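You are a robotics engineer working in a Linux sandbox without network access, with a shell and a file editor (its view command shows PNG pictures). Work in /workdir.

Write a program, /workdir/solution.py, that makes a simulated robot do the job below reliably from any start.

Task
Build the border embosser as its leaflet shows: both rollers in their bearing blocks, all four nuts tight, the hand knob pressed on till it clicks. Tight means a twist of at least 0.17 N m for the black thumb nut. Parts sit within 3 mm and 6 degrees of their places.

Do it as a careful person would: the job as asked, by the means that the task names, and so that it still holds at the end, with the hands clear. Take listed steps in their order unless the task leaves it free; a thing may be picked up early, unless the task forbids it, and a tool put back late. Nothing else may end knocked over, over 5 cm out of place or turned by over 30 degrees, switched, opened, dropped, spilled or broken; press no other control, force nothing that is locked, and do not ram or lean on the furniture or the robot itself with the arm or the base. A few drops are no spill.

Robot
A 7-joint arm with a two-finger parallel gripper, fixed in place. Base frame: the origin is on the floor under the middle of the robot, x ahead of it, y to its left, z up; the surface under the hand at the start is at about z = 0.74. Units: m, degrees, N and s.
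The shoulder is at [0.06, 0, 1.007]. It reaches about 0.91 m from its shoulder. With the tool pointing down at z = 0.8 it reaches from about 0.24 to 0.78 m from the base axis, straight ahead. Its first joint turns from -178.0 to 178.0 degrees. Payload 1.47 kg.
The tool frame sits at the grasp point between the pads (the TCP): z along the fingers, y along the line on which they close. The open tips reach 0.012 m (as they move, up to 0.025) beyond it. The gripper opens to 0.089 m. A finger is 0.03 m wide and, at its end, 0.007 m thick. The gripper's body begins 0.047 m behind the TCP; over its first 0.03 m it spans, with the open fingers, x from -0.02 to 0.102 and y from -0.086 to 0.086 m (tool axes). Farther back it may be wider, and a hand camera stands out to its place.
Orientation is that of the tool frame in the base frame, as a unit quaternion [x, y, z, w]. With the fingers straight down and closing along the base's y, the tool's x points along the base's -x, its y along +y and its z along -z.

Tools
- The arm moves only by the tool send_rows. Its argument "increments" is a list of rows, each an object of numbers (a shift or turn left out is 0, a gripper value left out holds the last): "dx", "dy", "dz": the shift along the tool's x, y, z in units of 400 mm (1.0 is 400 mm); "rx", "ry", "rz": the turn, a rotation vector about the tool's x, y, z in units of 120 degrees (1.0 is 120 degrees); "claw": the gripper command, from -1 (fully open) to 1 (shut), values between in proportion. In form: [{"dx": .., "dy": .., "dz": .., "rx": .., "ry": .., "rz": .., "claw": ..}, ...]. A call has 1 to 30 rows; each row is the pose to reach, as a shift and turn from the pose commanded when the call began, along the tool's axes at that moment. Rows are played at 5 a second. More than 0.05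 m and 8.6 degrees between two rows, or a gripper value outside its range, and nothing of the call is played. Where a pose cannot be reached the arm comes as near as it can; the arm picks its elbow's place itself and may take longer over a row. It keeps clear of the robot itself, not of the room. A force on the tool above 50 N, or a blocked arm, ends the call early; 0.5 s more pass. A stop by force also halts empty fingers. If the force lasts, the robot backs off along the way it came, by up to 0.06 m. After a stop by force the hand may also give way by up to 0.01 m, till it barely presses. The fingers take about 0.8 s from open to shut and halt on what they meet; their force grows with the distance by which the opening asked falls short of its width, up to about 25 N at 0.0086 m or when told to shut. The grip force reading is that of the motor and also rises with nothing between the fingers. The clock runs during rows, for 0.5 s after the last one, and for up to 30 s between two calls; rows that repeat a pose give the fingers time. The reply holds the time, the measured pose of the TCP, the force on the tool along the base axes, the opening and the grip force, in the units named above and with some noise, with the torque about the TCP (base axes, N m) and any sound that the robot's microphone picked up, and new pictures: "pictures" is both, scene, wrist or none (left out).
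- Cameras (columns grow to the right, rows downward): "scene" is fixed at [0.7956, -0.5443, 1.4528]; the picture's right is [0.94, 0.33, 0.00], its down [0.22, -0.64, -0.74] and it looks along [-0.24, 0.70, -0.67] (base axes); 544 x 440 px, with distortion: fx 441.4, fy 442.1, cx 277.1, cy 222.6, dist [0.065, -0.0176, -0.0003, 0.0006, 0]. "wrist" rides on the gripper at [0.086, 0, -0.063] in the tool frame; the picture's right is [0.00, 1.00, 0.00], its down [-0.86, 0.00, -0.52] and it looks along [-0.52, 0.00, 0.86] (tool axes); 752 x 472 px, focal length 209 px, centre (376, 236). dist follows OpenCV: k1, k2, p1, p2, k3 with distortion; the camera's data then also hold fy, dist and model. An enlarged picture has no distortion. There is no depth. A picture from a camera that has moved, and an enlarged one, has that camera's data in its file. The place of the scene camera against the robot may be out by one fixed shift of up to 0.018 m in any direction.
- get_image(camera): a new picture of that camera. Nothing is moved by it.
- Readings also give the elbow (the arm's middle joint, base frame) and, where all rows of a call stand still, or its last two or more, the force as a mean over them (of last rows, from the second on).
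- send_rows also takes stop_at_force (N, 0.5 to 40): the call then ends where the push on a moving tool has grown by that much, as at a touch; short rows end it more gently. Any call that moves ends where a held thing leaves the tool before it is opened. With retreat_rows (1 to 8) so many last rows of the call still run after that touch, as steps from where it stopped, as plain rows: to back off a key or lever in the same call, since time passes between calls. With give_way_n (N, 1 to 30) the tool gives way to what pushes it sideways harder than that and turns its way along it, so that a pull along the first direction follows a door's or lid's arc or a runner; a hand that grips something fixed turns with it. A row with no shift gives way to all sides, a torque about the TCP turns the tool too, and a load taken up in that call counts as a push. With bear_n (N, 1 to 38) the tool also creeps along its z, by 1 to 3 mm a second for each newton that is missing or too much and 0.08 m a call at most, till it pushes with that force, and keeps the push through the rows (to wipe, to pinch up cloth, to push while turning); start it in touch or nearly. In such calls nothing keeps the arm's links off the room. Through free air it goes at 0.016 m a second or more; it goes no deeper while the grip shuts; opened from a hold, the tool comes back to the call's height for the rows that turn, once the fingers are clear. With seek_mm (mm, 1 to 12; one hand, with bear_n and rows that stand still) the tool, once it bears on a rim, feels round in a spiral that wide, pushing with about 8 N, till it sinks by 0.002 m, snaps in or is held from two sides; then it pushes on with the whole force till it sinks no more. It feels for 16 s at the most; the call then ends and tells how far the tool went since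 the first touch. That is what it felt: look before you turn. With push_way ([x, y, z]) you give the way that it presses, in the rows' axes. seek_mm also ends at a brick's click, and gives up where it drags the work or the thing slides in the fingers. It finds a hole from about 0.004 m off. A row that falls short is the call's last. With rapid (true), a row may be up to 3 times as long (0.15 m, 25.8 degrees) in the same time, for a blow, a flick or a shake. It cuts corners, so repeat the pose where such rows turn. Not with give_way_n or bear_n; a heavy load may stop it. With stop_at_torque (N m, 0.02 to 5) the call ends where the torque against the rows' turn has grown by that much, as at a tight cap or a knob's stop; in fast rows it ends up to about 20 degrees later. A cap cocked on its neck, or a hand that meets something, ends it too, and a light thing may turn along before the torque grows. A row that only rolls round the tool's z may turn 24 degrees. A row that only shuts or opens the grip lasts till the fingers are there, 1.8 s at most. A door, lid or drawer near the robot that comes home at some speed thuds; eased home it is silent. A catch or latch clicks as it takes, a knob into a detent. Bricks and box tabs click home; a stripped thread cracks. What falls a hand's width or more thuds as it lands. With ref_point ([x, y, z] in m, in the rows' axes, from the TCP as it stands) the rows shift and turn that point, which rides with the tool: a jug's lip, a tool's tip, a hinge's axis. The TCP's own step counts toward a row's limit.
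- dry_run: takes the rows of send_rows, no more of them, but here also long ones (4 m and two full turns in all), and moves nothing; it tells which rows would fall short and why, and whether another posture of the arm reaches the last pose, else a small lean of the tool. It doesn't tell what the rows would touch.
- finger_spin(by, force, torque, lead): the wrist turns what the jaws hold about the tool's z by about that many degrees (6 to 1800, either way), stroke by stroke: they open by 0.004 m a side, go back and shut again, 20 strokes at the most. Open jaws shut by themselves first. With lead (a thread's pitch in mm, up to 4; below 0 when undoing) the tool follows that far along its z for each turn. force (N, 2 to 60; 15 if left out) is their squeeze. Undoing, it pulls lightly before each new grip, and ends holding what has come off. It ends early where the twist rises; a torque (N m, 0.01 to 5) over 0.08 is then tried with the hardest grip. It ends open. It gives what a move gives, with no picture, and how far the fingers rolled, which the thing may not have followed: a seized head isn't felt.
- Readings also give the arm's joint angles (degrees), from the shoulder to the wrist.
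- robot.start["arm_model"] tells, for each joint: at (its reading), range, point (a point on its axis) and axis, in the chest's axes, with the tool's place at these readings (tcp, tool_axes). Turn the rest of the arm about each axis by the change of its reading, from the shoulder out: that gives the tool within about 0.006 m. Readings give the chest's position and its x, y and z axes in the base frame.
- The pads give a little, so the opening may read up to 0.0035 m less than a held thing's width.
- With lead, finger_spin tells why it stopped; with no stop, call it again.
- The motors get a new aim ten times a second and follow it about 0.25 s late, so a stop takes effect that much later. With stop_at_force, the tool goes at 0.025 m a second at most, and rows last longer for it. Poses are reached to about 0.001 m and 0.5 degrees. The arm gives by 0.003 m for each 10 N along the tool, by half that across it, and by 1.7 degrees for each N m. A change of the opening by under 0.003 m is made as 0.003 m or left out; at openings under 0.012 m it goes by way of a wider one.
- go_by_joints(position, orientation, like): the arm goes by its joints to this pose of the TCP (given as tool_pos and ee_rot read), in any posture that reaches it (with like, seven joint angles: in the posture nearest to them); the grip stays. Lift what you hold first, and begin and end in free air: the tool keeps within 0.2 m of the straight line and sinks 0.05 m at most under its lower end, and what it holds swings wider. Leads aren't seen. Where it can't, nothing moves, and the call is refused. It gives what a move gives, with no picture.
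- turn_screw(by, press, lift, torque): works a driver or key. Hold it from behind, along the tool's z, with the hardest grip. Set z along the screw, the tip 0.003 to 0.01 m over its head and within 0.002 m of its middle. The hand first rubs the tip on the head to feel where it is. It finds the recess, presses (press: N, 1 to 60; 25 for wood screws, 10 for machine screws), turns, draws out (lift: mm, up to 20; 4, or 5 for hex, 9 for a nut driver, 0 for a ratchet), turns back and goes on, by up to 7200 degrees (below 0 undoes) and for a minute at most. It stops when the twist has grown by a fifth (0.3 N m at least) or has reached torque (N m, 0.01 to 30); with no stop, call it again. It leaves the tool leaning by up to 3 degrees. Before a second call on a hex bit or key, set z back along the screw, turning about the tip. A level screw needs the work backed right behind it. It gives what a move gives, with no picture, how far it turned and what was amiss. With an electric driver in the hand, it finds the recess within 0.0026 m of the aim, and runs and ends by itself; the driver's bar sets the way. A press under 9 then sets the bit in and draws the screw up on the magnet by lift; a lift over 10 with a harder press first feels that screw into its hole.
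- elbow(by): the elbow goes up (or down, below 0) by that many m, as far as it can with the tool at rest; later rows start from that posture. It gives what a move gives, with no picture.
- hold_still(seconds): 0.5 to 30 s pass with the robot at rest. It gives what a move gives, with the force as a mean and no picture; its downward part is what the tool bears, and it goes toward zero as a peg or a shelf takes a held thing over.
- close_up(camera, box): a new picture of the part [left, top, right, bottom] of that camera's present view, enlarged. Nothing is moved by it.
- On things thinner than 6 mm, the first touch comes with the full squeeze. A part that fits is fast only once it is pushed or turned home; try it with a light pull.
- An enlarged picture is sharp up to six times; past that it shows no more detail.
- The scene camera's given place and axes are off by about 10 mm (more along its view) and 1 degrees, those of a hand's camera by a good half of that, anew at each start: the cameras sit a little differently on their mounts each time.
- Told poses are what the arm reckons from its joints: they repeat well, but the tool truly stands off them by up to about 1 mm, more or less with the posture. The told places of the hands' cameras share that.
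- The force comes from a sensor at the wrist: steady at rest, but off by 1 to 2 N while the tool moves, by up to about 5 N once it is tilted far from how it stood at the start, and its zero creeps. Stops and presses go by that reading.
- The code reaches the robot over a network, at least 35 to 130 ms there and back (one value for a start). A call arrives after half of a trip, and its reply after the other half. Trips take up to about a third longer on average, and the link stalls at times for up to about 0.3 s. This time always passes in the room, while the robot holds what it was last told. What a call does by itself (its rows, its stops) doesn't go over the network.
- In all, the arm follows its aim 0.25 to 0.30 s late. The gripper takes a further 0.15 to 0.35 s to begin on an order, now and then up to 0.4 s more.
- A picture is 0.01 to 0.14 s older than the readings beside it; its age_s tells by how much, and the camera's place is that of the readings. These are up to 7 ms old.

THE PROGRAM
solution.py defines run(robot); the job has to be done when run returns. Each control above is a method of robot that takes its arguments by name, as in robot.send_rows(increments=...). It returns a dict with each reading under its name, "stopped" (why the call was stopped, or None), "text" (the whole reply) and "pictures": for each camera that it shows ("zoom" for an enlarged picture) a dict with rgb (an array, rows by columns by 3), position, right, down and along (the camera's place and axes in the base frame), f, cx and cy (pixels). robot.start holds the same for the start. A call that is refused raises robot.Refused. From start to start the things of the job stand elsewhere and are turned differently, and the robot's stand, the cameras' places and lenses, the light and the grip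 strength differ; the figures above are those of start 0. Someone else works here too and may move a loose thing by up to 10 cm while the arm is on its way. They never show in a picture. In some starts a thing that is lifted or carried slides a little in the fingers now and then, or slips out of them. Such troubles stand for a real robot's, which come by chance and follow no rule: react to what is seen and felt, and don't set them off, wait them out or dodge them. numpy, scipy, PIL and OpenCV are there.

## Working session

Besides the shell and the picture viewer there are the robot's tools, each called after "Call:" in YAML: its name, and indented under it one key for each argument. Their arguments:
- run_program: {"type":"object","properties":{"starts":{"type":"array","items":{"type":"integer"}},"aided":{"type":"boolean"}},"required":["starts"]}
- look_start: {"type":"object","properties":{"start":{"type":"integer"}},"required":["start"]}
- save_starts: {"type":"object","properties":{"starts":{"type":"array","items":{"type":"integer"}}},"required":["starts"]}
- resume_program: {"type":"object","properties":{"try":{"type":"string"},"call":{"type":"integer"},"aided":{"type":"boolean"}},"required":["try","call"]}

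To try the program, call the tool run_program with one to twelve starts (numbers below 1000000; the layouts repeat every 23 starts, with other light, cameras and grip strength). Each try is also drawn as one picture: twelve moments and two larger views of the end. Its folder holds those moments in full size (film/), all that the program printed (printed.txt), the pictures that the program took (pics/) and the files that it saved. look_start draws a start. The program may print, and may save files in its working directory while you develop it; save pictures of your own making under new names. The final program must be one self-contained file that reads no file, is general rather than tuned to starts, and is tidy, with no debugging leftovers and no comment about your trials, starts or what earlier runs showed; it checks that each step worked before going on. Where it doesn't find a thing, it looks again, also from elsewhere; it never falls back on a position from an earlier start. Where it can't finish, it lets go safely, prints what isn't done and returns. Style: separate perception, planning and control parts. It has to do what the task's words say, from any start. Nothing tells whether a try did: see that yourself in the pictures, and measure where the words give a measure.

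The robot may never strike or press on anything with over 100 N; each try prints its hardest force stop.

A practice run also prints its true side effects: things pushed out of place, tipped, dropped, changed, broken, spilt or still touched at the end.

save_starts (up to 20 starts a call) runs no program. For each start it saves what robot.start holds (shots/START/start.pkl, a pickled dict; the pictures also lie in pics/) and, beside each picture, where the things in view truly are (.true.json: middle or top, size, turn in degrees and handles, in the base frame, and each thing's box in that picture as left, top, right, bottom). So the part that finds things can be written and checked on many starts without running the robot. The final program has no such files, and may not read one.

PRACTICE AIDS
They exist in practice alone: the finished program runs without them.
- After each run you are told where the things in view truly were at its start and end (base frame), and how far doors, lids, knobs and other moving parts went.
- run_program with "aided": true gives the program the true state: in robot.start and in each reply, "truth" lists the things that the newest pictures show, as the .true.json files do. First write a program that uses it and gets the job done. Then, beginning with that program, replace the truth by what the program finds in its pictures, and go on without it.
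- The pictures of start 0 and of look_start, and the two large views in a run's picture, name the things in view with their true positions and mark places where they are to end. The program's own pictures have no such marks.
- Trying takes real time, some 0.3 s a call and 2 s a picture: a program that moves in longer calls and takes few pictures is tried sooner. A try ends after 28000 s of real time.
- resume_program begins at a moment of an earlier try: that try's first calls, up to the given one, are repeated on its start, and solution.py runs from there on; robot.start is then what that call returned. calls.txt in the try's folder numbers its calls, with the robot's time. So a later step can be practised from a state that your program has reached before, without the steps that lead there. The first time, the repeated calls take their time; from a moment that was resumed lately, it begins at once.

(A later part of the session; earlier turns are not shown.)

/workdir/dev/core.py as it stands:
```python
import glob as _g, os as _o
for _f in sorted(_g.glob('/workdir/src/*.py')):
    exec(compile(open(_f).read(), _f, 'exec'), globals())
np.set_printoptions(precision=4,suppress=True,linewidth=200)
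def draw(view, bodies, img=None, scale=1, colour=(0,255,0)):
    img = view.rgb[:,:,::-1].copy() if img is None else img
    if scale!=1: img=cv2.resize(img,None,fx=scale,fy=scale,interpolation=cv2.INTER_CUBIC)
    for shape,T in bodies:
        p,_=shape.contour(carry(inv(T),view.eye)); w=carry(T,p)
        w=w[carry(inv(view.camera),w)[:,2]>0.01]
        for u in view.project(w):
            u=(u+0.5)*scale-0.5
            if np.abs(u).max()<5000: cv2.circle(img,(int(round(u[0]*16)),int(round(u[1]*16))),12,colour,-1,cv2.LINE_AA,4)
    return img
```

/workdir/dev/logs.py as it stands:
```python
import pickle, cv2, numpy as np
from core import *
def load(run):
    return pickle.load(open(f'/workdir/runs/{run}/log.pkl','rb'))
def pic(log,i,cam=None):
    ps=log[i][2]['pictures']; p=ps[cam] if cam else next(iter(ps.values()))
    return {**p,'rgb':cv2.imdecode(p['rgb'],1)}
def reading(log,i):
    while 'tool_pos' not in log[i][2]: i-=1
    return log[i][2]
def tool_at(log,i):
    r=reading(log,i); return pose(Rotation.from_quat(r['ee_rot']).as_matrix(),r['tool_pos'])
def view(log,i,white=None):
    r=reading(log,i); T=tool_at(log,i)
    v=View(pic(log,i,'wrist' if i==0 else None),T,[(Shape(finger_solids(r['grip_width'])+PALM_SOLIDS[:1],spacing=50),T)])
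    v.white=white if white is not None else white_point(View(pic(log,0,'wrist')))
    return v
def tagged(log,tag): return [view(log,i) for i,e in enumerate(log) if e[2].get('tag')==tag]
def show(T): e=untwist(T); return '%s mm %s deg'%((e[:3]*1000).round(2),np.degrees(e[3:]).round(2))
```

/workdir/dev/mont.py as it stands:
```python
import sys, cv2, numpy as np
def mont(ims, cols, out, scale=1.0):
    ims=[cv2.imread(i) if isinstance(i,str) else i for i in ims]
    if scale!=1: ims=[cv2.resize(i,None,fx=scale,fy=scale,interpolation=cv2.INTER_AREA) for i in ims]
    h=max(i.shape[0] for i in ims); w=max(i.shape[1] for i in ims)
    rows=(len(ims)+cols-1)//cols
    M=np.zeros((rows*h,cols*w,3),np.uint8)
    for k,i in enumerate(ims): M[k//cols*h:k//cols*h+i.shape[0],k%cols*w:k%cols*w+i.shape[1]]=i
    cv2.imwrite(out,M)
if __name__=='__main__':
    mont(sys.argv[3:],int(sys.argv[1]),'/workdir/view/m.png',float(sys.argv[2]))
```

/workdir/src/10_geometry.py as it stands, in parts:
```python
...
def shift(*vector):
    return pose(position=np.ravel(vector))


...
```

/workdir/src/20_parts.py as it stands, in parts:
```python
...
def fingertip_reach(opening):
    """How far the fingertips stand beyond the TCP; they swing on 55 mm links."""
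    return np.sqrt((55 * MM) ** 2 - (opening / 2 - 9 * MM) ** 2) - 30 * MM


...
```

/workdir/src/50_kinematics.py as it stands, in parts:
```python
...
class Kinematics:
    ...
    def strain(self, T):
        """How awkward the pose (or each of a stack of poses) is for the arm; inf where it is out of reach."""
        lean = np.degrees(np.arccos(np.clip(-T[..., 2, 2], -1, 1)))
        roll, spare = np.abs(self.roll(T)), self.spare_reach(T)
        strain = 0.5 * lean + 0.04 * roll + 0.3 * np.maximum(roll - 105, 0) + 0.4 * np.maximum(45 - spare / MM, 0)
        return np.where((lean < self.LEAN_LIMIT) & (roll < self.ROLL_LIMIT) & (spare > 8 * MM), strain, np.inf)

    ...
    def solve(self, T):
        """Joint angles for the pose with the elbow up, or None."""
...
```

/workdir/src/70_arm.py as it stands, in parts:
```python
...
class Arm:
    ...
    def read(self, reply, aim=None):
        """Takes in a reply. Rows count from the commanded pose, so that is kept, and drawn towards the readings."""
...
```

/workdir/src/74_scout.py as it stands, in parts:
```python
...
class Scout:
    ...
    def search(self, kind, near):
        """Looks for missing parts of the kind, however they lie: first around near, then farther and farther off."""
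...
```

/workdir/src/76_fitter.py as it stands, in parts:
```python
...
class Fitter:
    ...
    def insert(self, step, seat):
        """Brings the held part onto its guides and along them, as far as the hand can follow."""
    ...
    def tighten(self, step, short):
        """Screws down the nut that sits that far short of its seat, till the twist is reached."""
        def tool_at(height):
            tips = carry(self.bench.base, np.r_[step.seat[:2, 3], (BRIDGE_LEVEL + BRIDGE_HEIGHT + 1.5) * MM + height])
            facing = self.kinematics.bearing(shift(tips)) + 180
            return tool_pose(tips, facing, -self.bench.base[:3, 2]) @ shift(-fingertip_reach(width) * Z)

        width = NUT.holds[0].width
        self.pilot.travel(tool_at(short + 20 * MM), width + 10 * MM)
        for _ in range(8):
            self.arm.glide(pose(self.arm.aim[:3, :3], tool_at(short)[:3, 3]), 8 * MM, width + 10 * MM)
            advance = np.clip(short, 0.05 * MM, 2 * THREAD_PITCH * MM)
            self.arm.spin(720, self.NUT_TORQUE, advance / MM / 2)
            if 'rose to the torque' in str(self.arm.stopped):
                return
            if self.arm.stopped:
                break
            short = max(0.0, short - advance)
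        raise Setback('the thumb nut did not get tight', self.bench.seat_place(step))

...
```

```bash
cd /workdir; for s in 0 3 4 6; do ls -l --time-style=full-iso runs/014_start$s | grep -E "solution|trace" | awk '{print $7,$9}' | cut -c1-8,19- | tr '\n' ';'; echo; done; grep -n "STEP 8" runs/014_start0/trace.txt | head -3; awk '/STEP 8/{f=1} f' runs/014_start0/trace.txt | head -60 | cut -c1-260
```

```text
00:19:08 solution.py;01:11:03 trace.txt;
00:18:55 solution.py;00:58:11 trace.txt;
00:18:54 solution.py;00:53:56 trace.txt;
00:18:53 solution.py;00:53:49 trace.txt;
80: 195    344 STEP 8 blue bearing block
90: 213    411 STEP 8 blue bearing block
100: 229    435 STEP 8 blue bearing block
 195    344 STEP 8 blue bearing block
 195    344    take [-120.  -98.   -7.] cost 44 lean 0/0 roll -117/-42 [-11.   0.   8.]
 195    344    elbow [ 72.2  30.3 -46.1  97.9   4.2  55.2  74.6]
 199    384    look_again ('0.58', '[0.8 0.3 1.6] [ 0.3 -0.  -0. ]')
 203    391    held w 78.0 [ 0.4 -0.4  0. ]
 203    391    lay_down [-266.  -14.   -7.]
 207    400    take [-260.  -20.   -7.] cost 101 lean 70/20 roll -42/62 [-13.   0.  12.]
 209    405    look_again ('0.61', '[-0.7 -0.1 -0.6] [-0.4  0.  -0. ]')
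 211    409       stop: stopped in row 8: the force on the tool changed by as much as was asked; the commanded pose now lies on the ro | heard None F [ 1.8 -0.7  1. ] w 0.0889
 213    411 !! take Setback the fingers met something beside the blue bearing block
 213    411 STEP 8 blue bearing block
 213    411    take [-260.  -20.   -6.] cost 117 lean 70/20 roll -43/62 [-15.   0.  19.]
 215    414    look_again ('0.62', '[-0.  -0.1 -0. ] [ 0. -0. -0.]')
 219    421    held w 78.0 [ 1.8 -0.9  0.4]
 223    429       base [-0.6  0.1  0.1] [-0.1 -0.1 -0.2] 0.73 z 760.2
 223    429    in hand [-8.3  0.7  1.1] [ 0.2 13.2  0.1] [-4.6  0.6  3.1] 0.83
 224    431    go_round (np.float64(0.021659969726389387), np.float64(4.468283484007399)) [  8.6  68.2  -7.2  21.8  29.9 107.7  54.8]
 226    432    go_round (np.float64(0.032694058767123765), np.float64(4.586562784079317)) [  8.4  66.9  -6.1  22.3  28.9 108.3  55.2]
 228    434    go_round (np.float64(0.04446226603128253), np.float64(4.468283484007399)) [  7.2  64.   -0.5  25.7  24.  107.4  55.9]
 229    435 !! insert Setback the arm did not get to where it was sent
 229    435 STEP 8 blue bearing block
 229    435    lay_down [-180.  -60.  -15.]
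 237    449       base [ 0.4 -0.4 -0.2] [-0.3 -0.1  0.2] 0.77 z 760.0
 237    449    seat None
 237    449    take [-181.  -59.   -6.] cost 12 lean 0/0 roll -80/-27 [ 0.  0. 29.]
 239    455    look_again ('0.61', '[-3.1 -1.1  1.3] [-0.  -0.   0.2]')
 241    457    look_again ('0.62', '[ 0.  -0.1 -0.1] [ 0. -0. -0.]')
 245    464    held w 16.1 [ 0.4 -0.3  0.1]
 248    468       base [-0.1  0.2 -0.6] [ 0.2  0.1 -0.1] 0.81 z 759.4
 248    468    in hand [-0.4 -0.1  0.6] [0.3 0.5 0.2] [-0.2 -0.2  0.6] 0.55
 254    476       stop: stopped in row 5: the force on the tool changed by as much as was asked; the commanded pose now lies on the ro | heard None F [ 0.2 -0.5  0.7] w 0.0161
 255    477    SEEK from [ 60.4  -0.  105.4]
 256    494    SEEK to [ 65.1   0.6 105.1] ow: [0.2699, 0.0569, 1.21] joints allow a turn about the tool's z of: [220.0, -160.0] the tool went since the first touch: [0.0026, -0.0032, -0.0001] chest position: [-0.0001, -0.0, 1.0071] chest axes: [[1.0, 0.0, 0.0
 260    496       base [-0.1 -0.1  0.4] [-0.1 -0.  -0. ] 0.81 z 759.8
 260    496    in hand [-0.2 -0.1 -0.3] [ 0.3  0.2 -0.1] [-0.2 -0.2 -0.3] 0.55
 264    502       stop: stopped in row 5: the force on the tool changed by as much as was asked; the commanded pose now lies on the ro | heard None F [ 0.4 -0.5  1.1] w 0.0161
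 265    503    SEEK from [ 60.2  -0.3 105.5]
 266    520    SEEK to [ 63.8   1.3 105.1] ow: [0.2709, 0.057, 1.209] joints allow a turn about the tool's z of: [220.0, -170.0] the tool went since the first touch: [0.0025, -0.0024, -0.0001] chest position: [-0.0002, -0.0, 1.0071] chest axes: [[1.0, 0.0, 0.0
 268    523    go_round (np.float64(0.00525426036511485), np.float64(0.40262746532733107)) [ 14.2  36.6   5.7  77.4  -4.7  67.  -24.4]
 273    528       base [ 0.1 -0.1 -0.2] [-0.  0.  0.] 0.81 z 759.5
 273    528    in hand [-0.1  0.2 -0.3] [ 0.1  0.2 -0.1] [-0.   0.2 -0.3] 0.56
 278    535       stop: stopped in row 5: the force on the tool changed by as much as was asked; the commanded pose now lies on the ro | heard None F [ 0.  -0.6  1. ] w 0.0161
 279    536    SEEK from [ 59.7  -0.3 106. ]
 280    553    SEEK to [ 64.2   1.6 105.6] : [0.2679, 0.0651, 1.2091] joints allow a turn about the tool's z of: [220.0, -160.0] the tool went since the first touch: [0.0029, -0.0027, -0.0001] chest position: [-0.0001, -0.0, 1.0071] chest axes: [[1.0, 0.0, 0.0
 282    556    go_round (np.float64(0.005991829867420472), np.float64(0.47344505911708973)) [ 17.5  36.7   1.   77.1  -1.7  67.3 -25.7]
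 287    561       base [0.3 0.  0. ] [ 0. -0.  0.] 0.81 z 759.6
 287    561    in hand [-0.   0.4  0.3] [-0.5 -0.1 -0.1] [-0.1  0.5  0.3] 0.55
 293    568       stop: stopped in row 5: the force on the tool changed by as much as was asked; the commanded pose now lies on the ro | heard None F [ 0.3 -0.5  0.8] w 0.0161
 294    570    SEEK from [ 60.   -0.1 105.4]
 295    587    SEEK to [ 64.1   1.3 105.3] elbow: [0.269, 0.0629, 1.2101] joints allow a turn about the tool's z of: [220.0, -160.0] the tool went since the first touch: [0.0027, -0.0023, 0.0] chest position: [-0.0001, -0.0, 1.0071] chest axes: [[1.0, 0.0, 0.0
 296    588 !! insert Setback the blue bearing block would not go in
 296    588 STEP 8 blue bearing block
 296    588    lay_down [-180.  -60.  -15.]
 297    592    go_round (np.float64(0.00442783832274891), np.float64(0.46817574407122503)) [ 33.   23.8   6.8 118.5  -4.6  39.2  13.1]
 301    601       stop: stopped in row 6: the force on the tool changed by as much as was asked; the commanded pose now lies on the ro | heard None F [ 0.1 -0.4  0.5] w 0.0161
 308    609       base [0.3 0.2 0. ] [-0.2 -0.1  0.1] 0.77 z 759.6
 308    609    seat None
 308    609    take [-180.  -60.   -7.] cost 10 lean 0/0 roll 10/-27 [ 0.  0. 29.]
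 310    613    look_again ('0.62', '[-0.6  0.4  0.7] [-0.  -0.  -0.4]')
 314    620    held w 16.1 [ 0.4 -0.1  0.1]
```

```bash
cd /workdir; cat runs/014_start1/trace.txt; cat runs/014_start1/calls.txt; python3 - <<'E'
import sys; sys.path.insert(0,'/workdir/dev')
from logs import *
for s in (1,2):
    log=load(f'014_start{s}'); r=log[0][2]; print(r['tool_pos'],r['ee_rot'],r['joint angles'],[e[0] for e in log])
    K=Kinematics(r); T=tool_at(log,0); H=shift(0,0,1.106-T[2,3])@T
    print(K.strain(H),K.solve(H),K.limits)
E
```

```text
   0      0 !! survey GiveUp the base of the embosser is nowhere to be seen
1 1.3 s send_rows
[0.4627, 0.0118, 0.9922] [-0.001, 1.0, 0.0, 0.0] [88.1, 61.5, -116.1, 122.2, 52.3, 94.2, 137.7] ['start', 'send_rows']
inf [   1.6943  -14.1512    0.001   108.9135    0.0013   85.2335 -178.4226] [[-175.  175.]
 [-116.  118.]
 [-175.  175.]
 [  -3.  181.]
 [-175.  175.]
 [ -95.  178.]
 [-175.  175.]]
[0.4422, -0.1368, 1.0285] [-0.001, 1.0, 0.0, 0.0] [-104.6, -45.2, 62.2, 118.6, 38.9, 87.3, 126.3] ['start', 'send_rows']
inf [-19.7029 -13.5788   0.0001 108.3694  -0.0054  85.2071 160.1837] [[-175.  175.]
 [-116.  118.]
 [-175.  175.]
 [  -3.  181.]
 [-175.  175.]
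 [ -95.  178.]
 [-175.  175.]]
```

```bash
cd /workdir; cat > dev/pics.py <<'E'
"""pics.py RUN call call ... : montage of the pictures of those calls"""
import sys; sys.path.insert(0,'/workdir/dev')
from logs import *
from mont import mont
log=load(sys.argv[1]); ims=[]
for i in map(int,sys.argv[2:]):
    j=i
    while not log[j][2].get('pictures'): j-=1
    im=pic(log,j)['rgb'][:,:,::-1].copy(); cv2.putText(im,str(j),(5,30),0,1,(0,0,255),2); ims.append(im)
mont(ims,3 if len(ims)>4 else 2,'/workdir/view/a.png',0.66 if len(ims)>4 else 0.9)
E
python3 dev/pics.py 014_start0 199 209 222 239 247 310; sed -n 1,79p runs/014_start0/trace.txt | grep -E "survey|take|look_again|!!|stock|SEEK|inserted|lay" | cut -c1-200
```

```text
  31     85    stock [('blue ', 0.83, [-240.0, 197.0, -14.0], 0), ('blue ', 0.7, [-120.0, -97.0, -7.0], 90)]
  31     85 survey [-1.1 -2.8  8.3] [ 0.2  0.2 -0.2] [0.6207 0.2388 0.7598] [('space', 0.69), ('space', 0.69), ('white', 0.63)] 19
  31     85    take [-345.   27.   -2.] cost 16 lean 0/0 roll 32/-16 [ 0.  0. 37.]
  33     90    look_again ('0.80', '[-0.4  0.3 -0.1] [-0. -0.  0.]')
  47    112    inserted [-0.5 -0.4 21.7] [-0.   0.2  0. ] [0.1 0.3 0. ] [ 28.2  32.4   0.2  97.5  -0.1  50.1 -16.8]
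  52    116    take [-433.  -38.   -7.] cost 18 lean 0/0 roll 65/-27 [ 0.  0. 37.]
  54    121    look_again ('0.92', '[-0.9 -0.   0.3] [-0.   0.   0.2]')
  68    144    inserted [ 0.5  0.1 21.3] [-0.1 -0.4 -0.3] [-0.1  0.   0.1] [ 20.3  40.9  -3.4  83.3   3.8  55.8 -29.1]
  73    148    take [260.  47.  -1.] cost 50 lean 18/10 roll 53/68 [ 4.  0. 21.]
  75    157    look_again ('0.77', '[-1.5 -0.2  1.3] [0. 0. 0.]')
  89    180    inserted [-0.3 -0.4  0.5] [0.1 0.  0.1] [-0.2 -0.2  2.8] [ 45.6  37.6 -23.5  96.5   7.   45.4  67.2]
  94    185    take [ -35. -184.    1.] cost 29 lean 13/0 roll 79/-25 [ 0. 28. 27.]
  96    188    look_again ('0.80', '[-0.1 -1.4  0.2] [ 0.7 -0.3  0.9]')
 109    211    inserted [ 0.6 -0.7 -0.2] [-0.1 -0.1  0.1] [ 0.2 -0.3  0.4] [ 35.5  25.8 -16.4 108.5   8.3  47.8 -29.8]
 114    216    take [-270.   37.    1.] cost 1 lean 0/0 roll 4/-16 [ 0.  0. 44.]
 116    219    look_again ('0.81', '[-0.4 -0.3  0.8] [ 0. -0. -0.]')
 130    240    inserted [-0.1 -0.4  0.3] [-0.1  0.3  0. ] [0.7 0.2 1.3] [ 38.3  32.  -11.5  97.2   7.7  51.3 -21.3]
 135    245    take [-294.  -71.    0.] cost 3 lean 0/0 roll 51/-27 [ 0.  0. 44.]
 137    248    look_again ('0.88', '[-0.4 -0.4  0.4] [ 0.   0.  -0.1]')
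 149    268    inserted [-0.4 -0.4  0.8] [-0.1  0.   0.1] [1.  0.2 1.9] [ 29.8  41.2 -16.   82.8  12.6  57.7 -34.2]
 154    273    take [269. -23.   1.] cost 17 lean 15/0 roll 47/68 [ -0.   0. -20.]
 156    278    look_again ('0.75', '[0.3 0.5 0.6] [ 0.  -0.  -0.4]')
 171    300    inserted [-0.1 -0.5  0.1] [ 0.2 -0.   0.1] [ 0.34 -0.37 -1.02] [ 47.3  38.9 -30.9  90.4  22.8  56.8  54.7]
 176    304    take [-240.  196.  -15.] cost 67 lean 20/20 roll 4/73 [ 4.  0. 23.]
 178    320    look_again ('0.91', '[-0.7 -1.   1.1] [ 0.   0.  -0.5]')
 190    340    inserted [ 0.1 -0.3  0. ] [ 0.1  0.3 -0.2] [ 0.  -0.2  0. ] [ 69.   36.4 -41.5 102.4   7.2  45.1  75. ]
```

View /workdir/view/a.png

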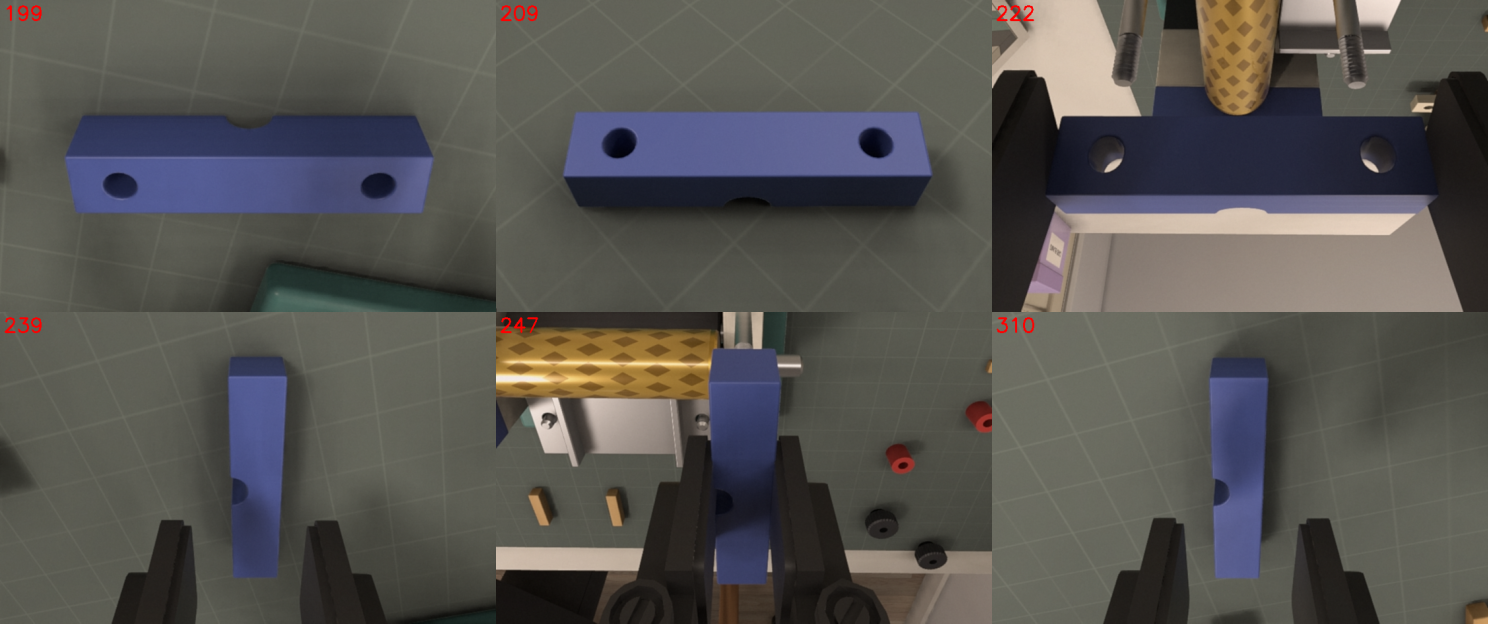

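```bash
cd /workdir; cat > dev/brief.sh <<'E'
#!/bin/bash
# brief.sh RUN: only what is unusual in a trace
python3 - "$@" <<'P'
import sys,re
for run in sys.argv[1:]:
    print('==',run); L=open(f'/workdir/runs/{run}/trace.txt').read().split('\n'); step=''
    for l in L:
        if 'STEP' in l: step=l.split('STEP')[1].split()[0]; continue
        keep=False
        if re.search(r'!!|SEEK|go_round|lay_down|stock|thud|crack|Traceback|Error|survey|seat None|again None',l): keep=True
        m=re.search(r'cost (\d+)',l)
        if m and int(m[1])>55: keep=True
        m=re.search(r"(look_again|seat) \('([\d.]+)', '\[(.*?)\] \[(.*?)\]",l)
        if m:
            p=[abs(float(x)) for x in m[3].split()]; a=[abs(float(x)) for x in m[4].split()]
            if float(m[2])<0.68 or max(a)>3 or (max(p)>3 if m[1]=='look_again' else max(p[:2])>1.2 or (p[2]>1.8 and int(step) not in range(14,18))): keep=True
        m=re.search(r'in hand \[.*?\] \[(.*?)\] \[(.*?)\] ([\d.]+)',l)
        if m and (float(m[3])<0.68 or max(abs(float(x)) for x in m[2].split())>1.8 or max(abs(float(x)) for x in m[1].split())>2.5): keep=True
        m=re.search(r' base \[(.*?)\] \[(.*?)\] ([\d.]+)',l)
        if m and (float(m[3])<0.6 or max(abs(float(x)) for x in m[1].split())>1.6): keep=True
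        if 'stop:' in l and 'changed by as much' not in l and 'rose to the torque' not in l and 'snap' not in l: keep=True
        m=re.search(r'stop:.* F \[(.*?)\]',l)
        if m and max(abs(float(x)) for x in m[1].split())>6: keep=True
        if keep: print('s'+step,re.sub(r'np.float64\((\d+\.\d{0,4})\d*\)',r'\1',re.sub(r' +',' ',l))[:210])
P
E
chmod +x dev/brief.sh; dev/brief.sh 014_start3 014_start4 014_start6; python3 - <<'E'
import sys; sys.path.insert(0,'/workdir/dev')
from logs import *
log=load('014_start0')
for i in range(263,272):
    n,kw,r=log[i]
    if 'tool_pos' in r: print(i,n,{k:v for k,v in kw.items() if k!='increments'},len(kw.get('increments',[])),[round(kw['increments'][-1][k]*400,1) for k in('dx','dy','dz')] if 'increments' in kw else '',r['tool_pos'],r['ft_force'],r['stopped'])
print(log[266][2]['text'])
E
```

```text
== 014_start3
s  28 50 survey [-4.4 4.6 -7.7] [0.3 0.1 0.3] [0.549 0.3093 0.7593] [('black', 0.7), ('space', 0.7), ('feed ', 0.68)] 19
s0  35 93 stop: stopped in row 6: the held thing left the tool; the commanded pose is now the measured one | heard None F [-0.4 -0.5 0.2] w 0.0
s0  36 94 !! insert Setback the black bearing block slipped out of the fingers
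s0  40 97 seat None
s0  44 104 stock [('black', 0.79, [-449.0, 0.0, -9.0], 0), ('black', 0.79, [-354.0, -78.0, -3.0], 0), ('black', 0.59, [-7.0, -71.0, -2.0], 89), ('black', 0.19, [-12.0, -24.0, 7.0], 87)]
s0  46 112 look_again None
s0  46 112 !! take Setback the black bearing block is not where it was
s0  50 116 seat None
s0  54 123 stock [('black', 0.79, [-449.0, 0.0, -8.0], 0), ('black', 0.76, [-307.0, -8.0, -2.0], 0), ('black', 0.69, [-36.0, -71.0, 12.0], 90), ('black', 0.25, [-77.0, -44.0, -1.0], 85)]
s1  83 171 in hand [ 1.8 -0.1 10.5] [-0.1 -5.8 0. ] [-0.8 -0.1 11.8] 0.87
s4  147 264 stop: stopped in row 6: the held thing left the tool; the commanded pose is now the measured one | heard None F [-0.3 0.1 -0.2] w 0.0
s4  148 266 !! insert Setback the white bearing block slipped out of the fingers
s4  152 269 seat None
s4  156 274 stock [('white', 0.79, [-269.0, -74.0, 3.0], 0), ('white', 0.75, [-239.0, 29.0, 2.0], 0), ('white', 0.1, [7.0, 49.0, 9.0], 6), ('white', 0.17, [-13.0, 25.0, 16.0], 96), ('white', 0.13, [23.0, -29.0, 23
s8  246 409 in hand [-0.6 -0. 4.6] [-0. 0.4 -0.1] [-0.4 -0. 4.6] 0.82
s10  294 473 SEEK from [ 60.1 29.1 103. ]
s10  295 479 stop: stopped in row 5: it sank and bears again, or is held from two sides; the commanded pose is now the measured o | heard None F [-0.94 -0.04 4.69] w 0.0151
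s10  295 479 SEEK to [60.2 26.9 69.9] the first touch: [-0.0025, -0.002, -0.0332] chest position: [-0.0, 0.0001, 1.0069] chest axes: [[1.0, 0.0, 0.0], [0.0, 1.0, 0.0], [0.0, 0.0, 1.0]] stopped in row 5: it sank and
s11  316 508 SEEK from [-60.2 27.9 91.6]
s11  317 517 stop: stopped in row 5: it sank and bears again, or is held from two sides; the commanded pose is now the measured o | heard None F [-1.34 -1.15 6.46] w 0.0145
s11  317 517 SEEK to [-59.6 26.1 70.1] .0017, -0.002, -0.0003] chest position: [-0.0001, 0.0, 1.0069] chest axes: [[1.0, -0.0001, 0.0001], [0.0001, 1.0, 0.0001], [-0.0001, -0.0001, 1.0]] stopped in row 5: it sank a
== 014_start4
s  32 52 survey [ 4. -2.7 -4. ] [-0.2 -0.6 -0.1] [0.5146 0.3438 0.7597] [('space', 0.76), ('white', 0.75), ('gold ', 0.74)] 19
s0  34 86 go_round (0.1857, 17.2306) [175.2 -67.4 -90.8 104.7 -68.3 83.5 68. ]
s13  306 464 look_again ('0.89', '[ 0.2 0.3 -0.8] [ 4.9 -0. 0.4]')
s14  331 500 stop: stopped in row 3: the held thing left the tool; the commanded pose is now the measured one | heard None F [-0.4 0.6 1.3] w 0.0
s14  332 501 !! insert Setback the thumb nut slipped out of the fingers
s14  336 506 seat None
s14  340 512 stock [('thumb', 0.83, [284.0, -130.0, -6.0], 0), ('thumb', 0.82, [179.0, -214.0, -6.0], 0), ('thumb', 0.77, [263.0, -226.0, -6.0], 0), ('thumb', 0.58, [209.0, -400.0, 8.0], 90), ('thumb', 0.44, [407.0
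s15  400 844 stop: the grip shut on nothing | heard None F [-0.9 0.25 0.93] w 0.0
s15  400 844 !! carry_out Setback the thumb nut did not get tight
s16  421 945 in hand [-0.1 0.1 -4.3] [-0.1 0.6 0. ] [ 0.2 0.1 -4.3] 0.93
== 014_start6
s  31 52 survey [ 5.8 4.2 -10.4] [ 0. 0.6 -0.2] [0.5143 0.345 0.76 ] [('gold ', 0.75), ('space', 0.74), ('space', 0.69)] 19
s17  419 1105 in hand [1.8 0.6 0.6] [ 2. -3.3 -0. ] [ 0.5 -0.3 0.6] 0.90
263 send_rows {} 2 [0.1, 0.0, 0.1] [0.6636, 0.1968, 0.8962] [0.4, -0.6, 0.0] None
264 send_rows {'stop_at_force': 4.0} 6 [0.1, -0.1, 7.1] [0.6649, 0.1971, 0.8944] [0.4, -0.5, 1.1] stopped in row 5: the force on the tool changed by as much as was asked; the commanded pose now lies on the row's line, as far along as the tool got
265 send_rows {} 3 [0.0, 0.0, 0.0] [0.6637, 0.1965, 0.8945] [0.3, -0.3, 0.4] None
266 send_rows {'bear_n': 8.0, 'seek_mm': 3, 'push_way': [0.012320709499249167, -0.010650210432130058, 0.9998673777732662]} 5 [0.0, 0.0, 0.0] [0.6672, 0.1949, 0.8941] [-0.3, 1.9, 7.9] None
267 send_rows {'stop_at_force': 15} 2 [0.5, 0.5, -2.6] [0.6676, 0.1944, 0.8942] [-0.8, 1.0, 5.0] None
268 send_rows {} 4 [-1.1, -4.0, -6.3] [0.6631, 0.1949, 0.8962] [0.2, -0.5, -0.1] None
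269 send_rows {} 7 [-2.8, 1.8, -143.3] [0.664, 0.1943, 1.0399] [0.1, -0.4, 0.0] None
270 go_by_joints {'position': [0.6637345132615051, 0.19692702041753835, 1.04], 'orientation': [0.9242211306684678, 0.38176736851854615, -0.0049714391319412785, 0.0066530258740688355], 'like': [18.402577648398932, 37.195109501864636, -0.04151830909246732, 52.59186894274783, -0.7762249134250678, 90.72603554700692, -26.53148096649271]} 0  [0.6632, 0.1967, 1.0399] [0.0, -0.2, -0.4] None
271 send_rows {} 9 [2.4, -0.5, 138.9] [0.6645, 0.1969, 0.9005] [0.2, -0.4, -0.3] None
time_s: 520.4
tool_pos: [0.6672, 0.1949, 0.8941]
ee_rot: [0.925, 0.38, -0.001, 0.004]
ft_force: [-0.3, 1.9, 7.9]
mean force: [0.01, -0.46, 7.85]
moment: [0.23, -0.03, 0.04]
grip_width: 0.0161
grip_force: 24.6
joint angles: [13.9, 37.1, 5.8, 77.0, -4.3, 66.2, -24.5]
elbow: [0.2709, 0.057, 1.209]
joints allow a turn about the tool's z of: [220.0, -170.0]
the tool went since the first touch: [0.0025, -0.0024, -0.0001]
chest position: [-0.0002, -0.0, 1.0071]
chest axes: [[1.0, 0.0, 0.0002], [0.0, 1.0, 0.0], [-0.0002, 0.0, 1.0]]
```

```bash
cd /workdir; python3 - <<'E'
import sys; sys.path.insert(0,'/workdir/dev')
from logs import *
log=load('014_start4')
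for i in range(0,38):
    n,kw,r=log[i]
    if 'tool_pos' in r: print(i,n,len(kw.get('increments',[])),r['tool_pos'],r['joint angles'],r['elbow'],str(r.get('stopped'))[:60])
E
sed -n '/STEP 15/,/STEP 16/p' runs/014_start4/trace.txt | cut -c1-200; python3 - <<'E'
import sys; sys.path.insert(0,'/workdir/dev')
from logs import *
log=load('014_start4')
for i in range(392,412):
    n,kw,r=log[i]
    if 'tool_pos' in r: print(i,n,r['tool_pos'],r['grip_width'],'tips %.1f'%((r['tool_pos'][2]-fingertip_reach(0.025)-0.76)*1000),r.get('fingers rolled'),r.get('strokes'),str(r.get('stopped'))[:60])
E
```

```text
0 start 0 [0.3875, 0.367, 1.0834] [47.1, 2.8, 1.2, 94.5, -0.2, 82.8, -131.5] [0.105, 0.0499, 1.2969] None
1 send_rows 1 [0.3874, 0.3672, 1.1053] [47.0, 3.4, 1.4, 90.2, -0.2, 86.5, -131.5] [0.107, 0.052, 1.2959] None
3 go_by_joints 0 [0.4946, 0.25, 1.1133] [29.5, -24.1, -0.3, 136.5, 13.6, 23.5, -17.7] [-0.0021, -0.0349, 1.296] None
5 send_rows 6 [0.4226, 0.3455, 1.1125] [24.5, -25.6, 18.8, 137.0, 6.0, 22.8, 3.6] [-0.021, -0.0188, 1.2929] None
7 send_rows 13 [0.123, 0.4552, 1.024] [32.4, -27.6, 50.0, 132.1, 7.9, 46.2, 33.2] [-0.051, -0.023, 1.2821] None
9 elbow 0 [0.1233, 0.4552, 1.0239] [56.5, -19.5, 29.3, 132.1, -9.5, 46.3, 46.2] [0.008, -0.031, 1.298] None
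10 send_rows 10 [0.2923, 0.2853, 1.0246] [55.0, -41.2, -2.4, 151.4, -6.8, 45.0, 11.4] [-0.0262, -0.127, 1.262] None
12 send_rows 10 [0.4615, 0.1154, 1.0251] [50.5, -33.6, -35.2, 140.8, -10.2, 45.5, -23.0] [0.0029, -0.1171, 1.2751] None
14 send_rows 10 [0.6314, -0.0541, 1.0253] [103.8, -20.8, -107.4, 104.3, -0.3, 53.2, -52.3] [0.137, -0.1032, 1.2752] None
16 elbow 0 [0.631, -0.054, 1.0254] [107.8, -17.1, -113.2, 104.4, 5.1, 53.4, -55.9] [0.1379, -0.0859, 1.2808] None
17 send_rows 19 [0.5334, 0.32, 0.9587] [161.9, -45.6, -112.1, 82.7, -22.8, 80.6, -93.9] [0.2868, -0.0229, 1.1981] None
19 elbow 0 [0.5333, 0.32, 0.9586] [169.7, -36.4, -127.7, 83.4, -9.7, 77.8, -101.9] [0.264, 0.005, 1.2239] None
20 send_rows 15 [0.521, 0.362, 0.9584] [172.2, -38.6, -115.9, 86.7, -35.5, 76.6, -12.5] [0.2651, 0.019, 1.2212] None
22 elbow 0 [0.5212, 0.362, 0.9585] [173.4, -37.3, -118.3, 86.7, -33.6, 75.9, -13.6] [0.2609, 0.0227, 1.225] None
23 send_rows 15 [0.4863, 0.3349, 0.9589] [155.7, -13.0, -110.0, 116.5, -33.6, 49.0, 62.1] [0.157, 0.0111, 1.2877] None
25 elbow 0 [0.4864, 0.335, 0.9589] [155.8, -13.1, -110.0, 116.5, -33.6, 49.0, 62.1] [0.157, 0.0111, 1.2877] None
26 send_rows 15 [0.5219, 0.3119, 0.9584] [164.3, -30.1, -117.9, 95.4, -28.0, 71.6, 120.5] [0.2351, -0.0009, 1.248] None
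28 elbow 0 [0.5221, 0.3119, 0.9585] [168.5, -26.8, -124.3, 95.7, -23.5, 70.0, 117.6] [0.224, 0.0109, 1.2551] None
29 send_rows 21 [0.4552, 0.3643, 0.9081] [160.9, -46.7, -99.9, 103.4, -48.4, 73.8, 31.3] [0.2841, -0.0229, 1.201] None
30 send_rows 21 [0.4549, 0.3647, 0.888] [161.6, -47.9, -101.7, 104.6, -50.0, 71.6, 32.2] [0.2891, -0.0221, 1.1961] stopped in row 12: the force on the tool changed by as much 
31 send_rows 2 [0.4549, 0.3647, 0.8901] [161.5, -47.7, -101.5, 104.6, -49.8, 71.8, 32.1] [0.2891, -0.0221, 1.1961] None
32 send_rows 13 [0.4546, 0.3644, 0.888] [161.5, -47.8, -101.7, 104.8, -50.0, 71.6, 32.2] [0.2891, -0.0221, 1.1961] stopped in row 5: the force on the tool changed by as much a
33 elbow 0 [0.4541, 0.3645, 0.888] [175.0, -27.6, -125.3, 107.1, -26.2, 58.9, 17.8] [0.226, 0.029, 1.2529] None
34 send_rows 14 [0.3432, 0.456, 0.863] [175.2, -67.4, -90.8, 104.7, -68.3, 83.5, 68.0] [0.334, 0.0301, 1.1191] None
35 send_rows 9 [0.3453, 0.4554, 0.9969] [175.6, -47.0, -90.0, 93.9, -47.2, 87.3, 57.9] [0.2779, 0.0359, 1.2069] None
36 go_by_joints 0 [0.205, 0.5727, 1.0399] [75.0, 23.6, 1.1, 73.8, -0.5, 82.7, 62.8] [0.1021, 0.16, 1.2541] None
37 send_rows 12 [0.2041, 0.5725, 0.8215] [74.1, 32.3, 2.1, 97.1, -1.6, 50.7, 63.6] [0.1129, 0.194, 1.2261] None
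 373    716 STEP 15 thumb nut
 373    716    take [ 179. -213.   -6.] cost 0 lean 0/0 roll 2/2 [ 0.  0. 28.]
 375    719    look_again ('0.89', '[ 0.2  0.4 -0. ] [-0.  0. -0.]')
 379    726    held w 23.1 [-0.4  0.2  0.6]
 382    730       base [0.1 0.8 0.4] [ 0.1 -0.1  0. ] 0.75 z 760.3
 382    730    in hand [-0.2 -0.2 -0.3] [-0.6  0.5 -0. ] [ 0.   0.  -0.3] 0.93
 389    738       stop: stopped in row 2: the force on the tool changed by as much as was asked; the commanded pose now lies on the ro | heard None F [-0.4  0.1  0.5] w 0.0231
 390    739    inserted [-0.1  0.7  5.8] [ 0.2 -0.3 -0. ] [-0.76  0.38  0.51] [22.3 31.6 11.9 87.7 -6.2 61.6  5.4]
 395    743       base [-0.  -0.1  0.1] [-0.  -0.   0.1] 0.77 z 760.4
 395    743    seat ('0.87', '[-0.3  0.5  6.3] [ 0.4 -0.3  0. ]')
 398    801    spin (720, 0.22, np.float64(1.0)) 720.0 6 [22.7 31.6 12.1 86.6 -7.5 63.1  4.6] [-0.02, -0.11, 0.0]
 400    844       stop: the grip shut on nothing | heard None F [-0.9   0.25  0.93] w 0.0
 400    844    spin (720, 0.22, np.float64(1.0)) 530.0 4 [22.  31.4 13.3 87.  -9.2 62.7 -3.3] [-0.05, -0.11, 0.02]
 400    844 !! carry_out Setback the thumb nut did not get tight
 400    844 STEP 15 thumb nut
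 404    847       base [-0.8 -0.4 -0.5] [-0.2  0.3 -0. ] 0.81 z 759.9
 404    847    seat ('0.88', '[-0.4 -0.   3.1] [ 0.  -0.3  0. ]')
 407    902    spin (720, 0.22, np.float64(1.0)) 720.0 6 [22.2 32.4 12.5 86.  -7.2 63.5  4.6] [-0.07, -0.07, 0.02]
 409    929       stop: the twist at the wrist rose to the torque asked for | heard None F [-0.75  0.43  0.72] w 0.0352
 409    929    spin (720, 0.22, np.float64(0.5462771862153057)) 211.0 4 [20.5 32.7 14.7 85.9 -8.4 63.8 -8.7] [-0.06, -0.09, 0.01]
 412    930       base [1.2 0.2 0.5] [ 0.1 -0.4 -0.2] 0.77 z 760.3
 412    930    seat ('0.82', '[-0.5  0.3 -0.1] [ 0.4 -0.4  0. ]')
 412    930 STEP 16 thumb nut
392 send_rows [0.577, 0.3214, 0.9069] 0.0325 tips 122.0 None None None
393 send_rows [0.5769, 0.3212, 0.9245] 0.0325 tips 139.6 None None None
396 send_rows [0.5778, 0.3208, 0.9133] 0.0352 tips 128.4 None None None
397 send_rows [0.5775, 0.3209, 0.8943] 0.0352 tips 109.4 None None None
398 finger_spin [0.5767, 0.3216, 0.892] 0.0352 tips 107.1 720.0 6 None
399 send_rows [0.5767, 0.3216, 0.892] 0.0352 tips 107.1 None None None
400 finger_spin [0.5771, 0.3227, 0.8934] 0.0 tips 108.5 530.0 4 the grip shut on nothing
401 send_rows [0.5379, 0.2214, 0.9351] 0.0887 tips 150.2 None None None
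402 send_rows [0.5379, 0.2217, 0.935] 0.0887 tips 150.1 None None None
405 send_rows [0.5772, 0.3217, 0.9102] 0.0348 tips 125.3 None None None
406 send_rows [0.5769, 0.3214, 0.8902] 0.0348 tips 105.3 None None None
407 finger_spin [0.5774, 0.3217, 0.8886] 0.0364 tips 103.7 720.0 6 None
408 send_rows [0.5771, 0.3204, 0.8888] 0.0364 tips 103.9 None None None
409 finger_spin [0.5771, 0.3216, 0.8876] 0.0352 tips 102.7 211.0 4 the twist at the wrist rose to the torque asked for
410 send_rows [0.5768, 0.3216, 0.924] 0.0352 tips 139.1 None None None
```

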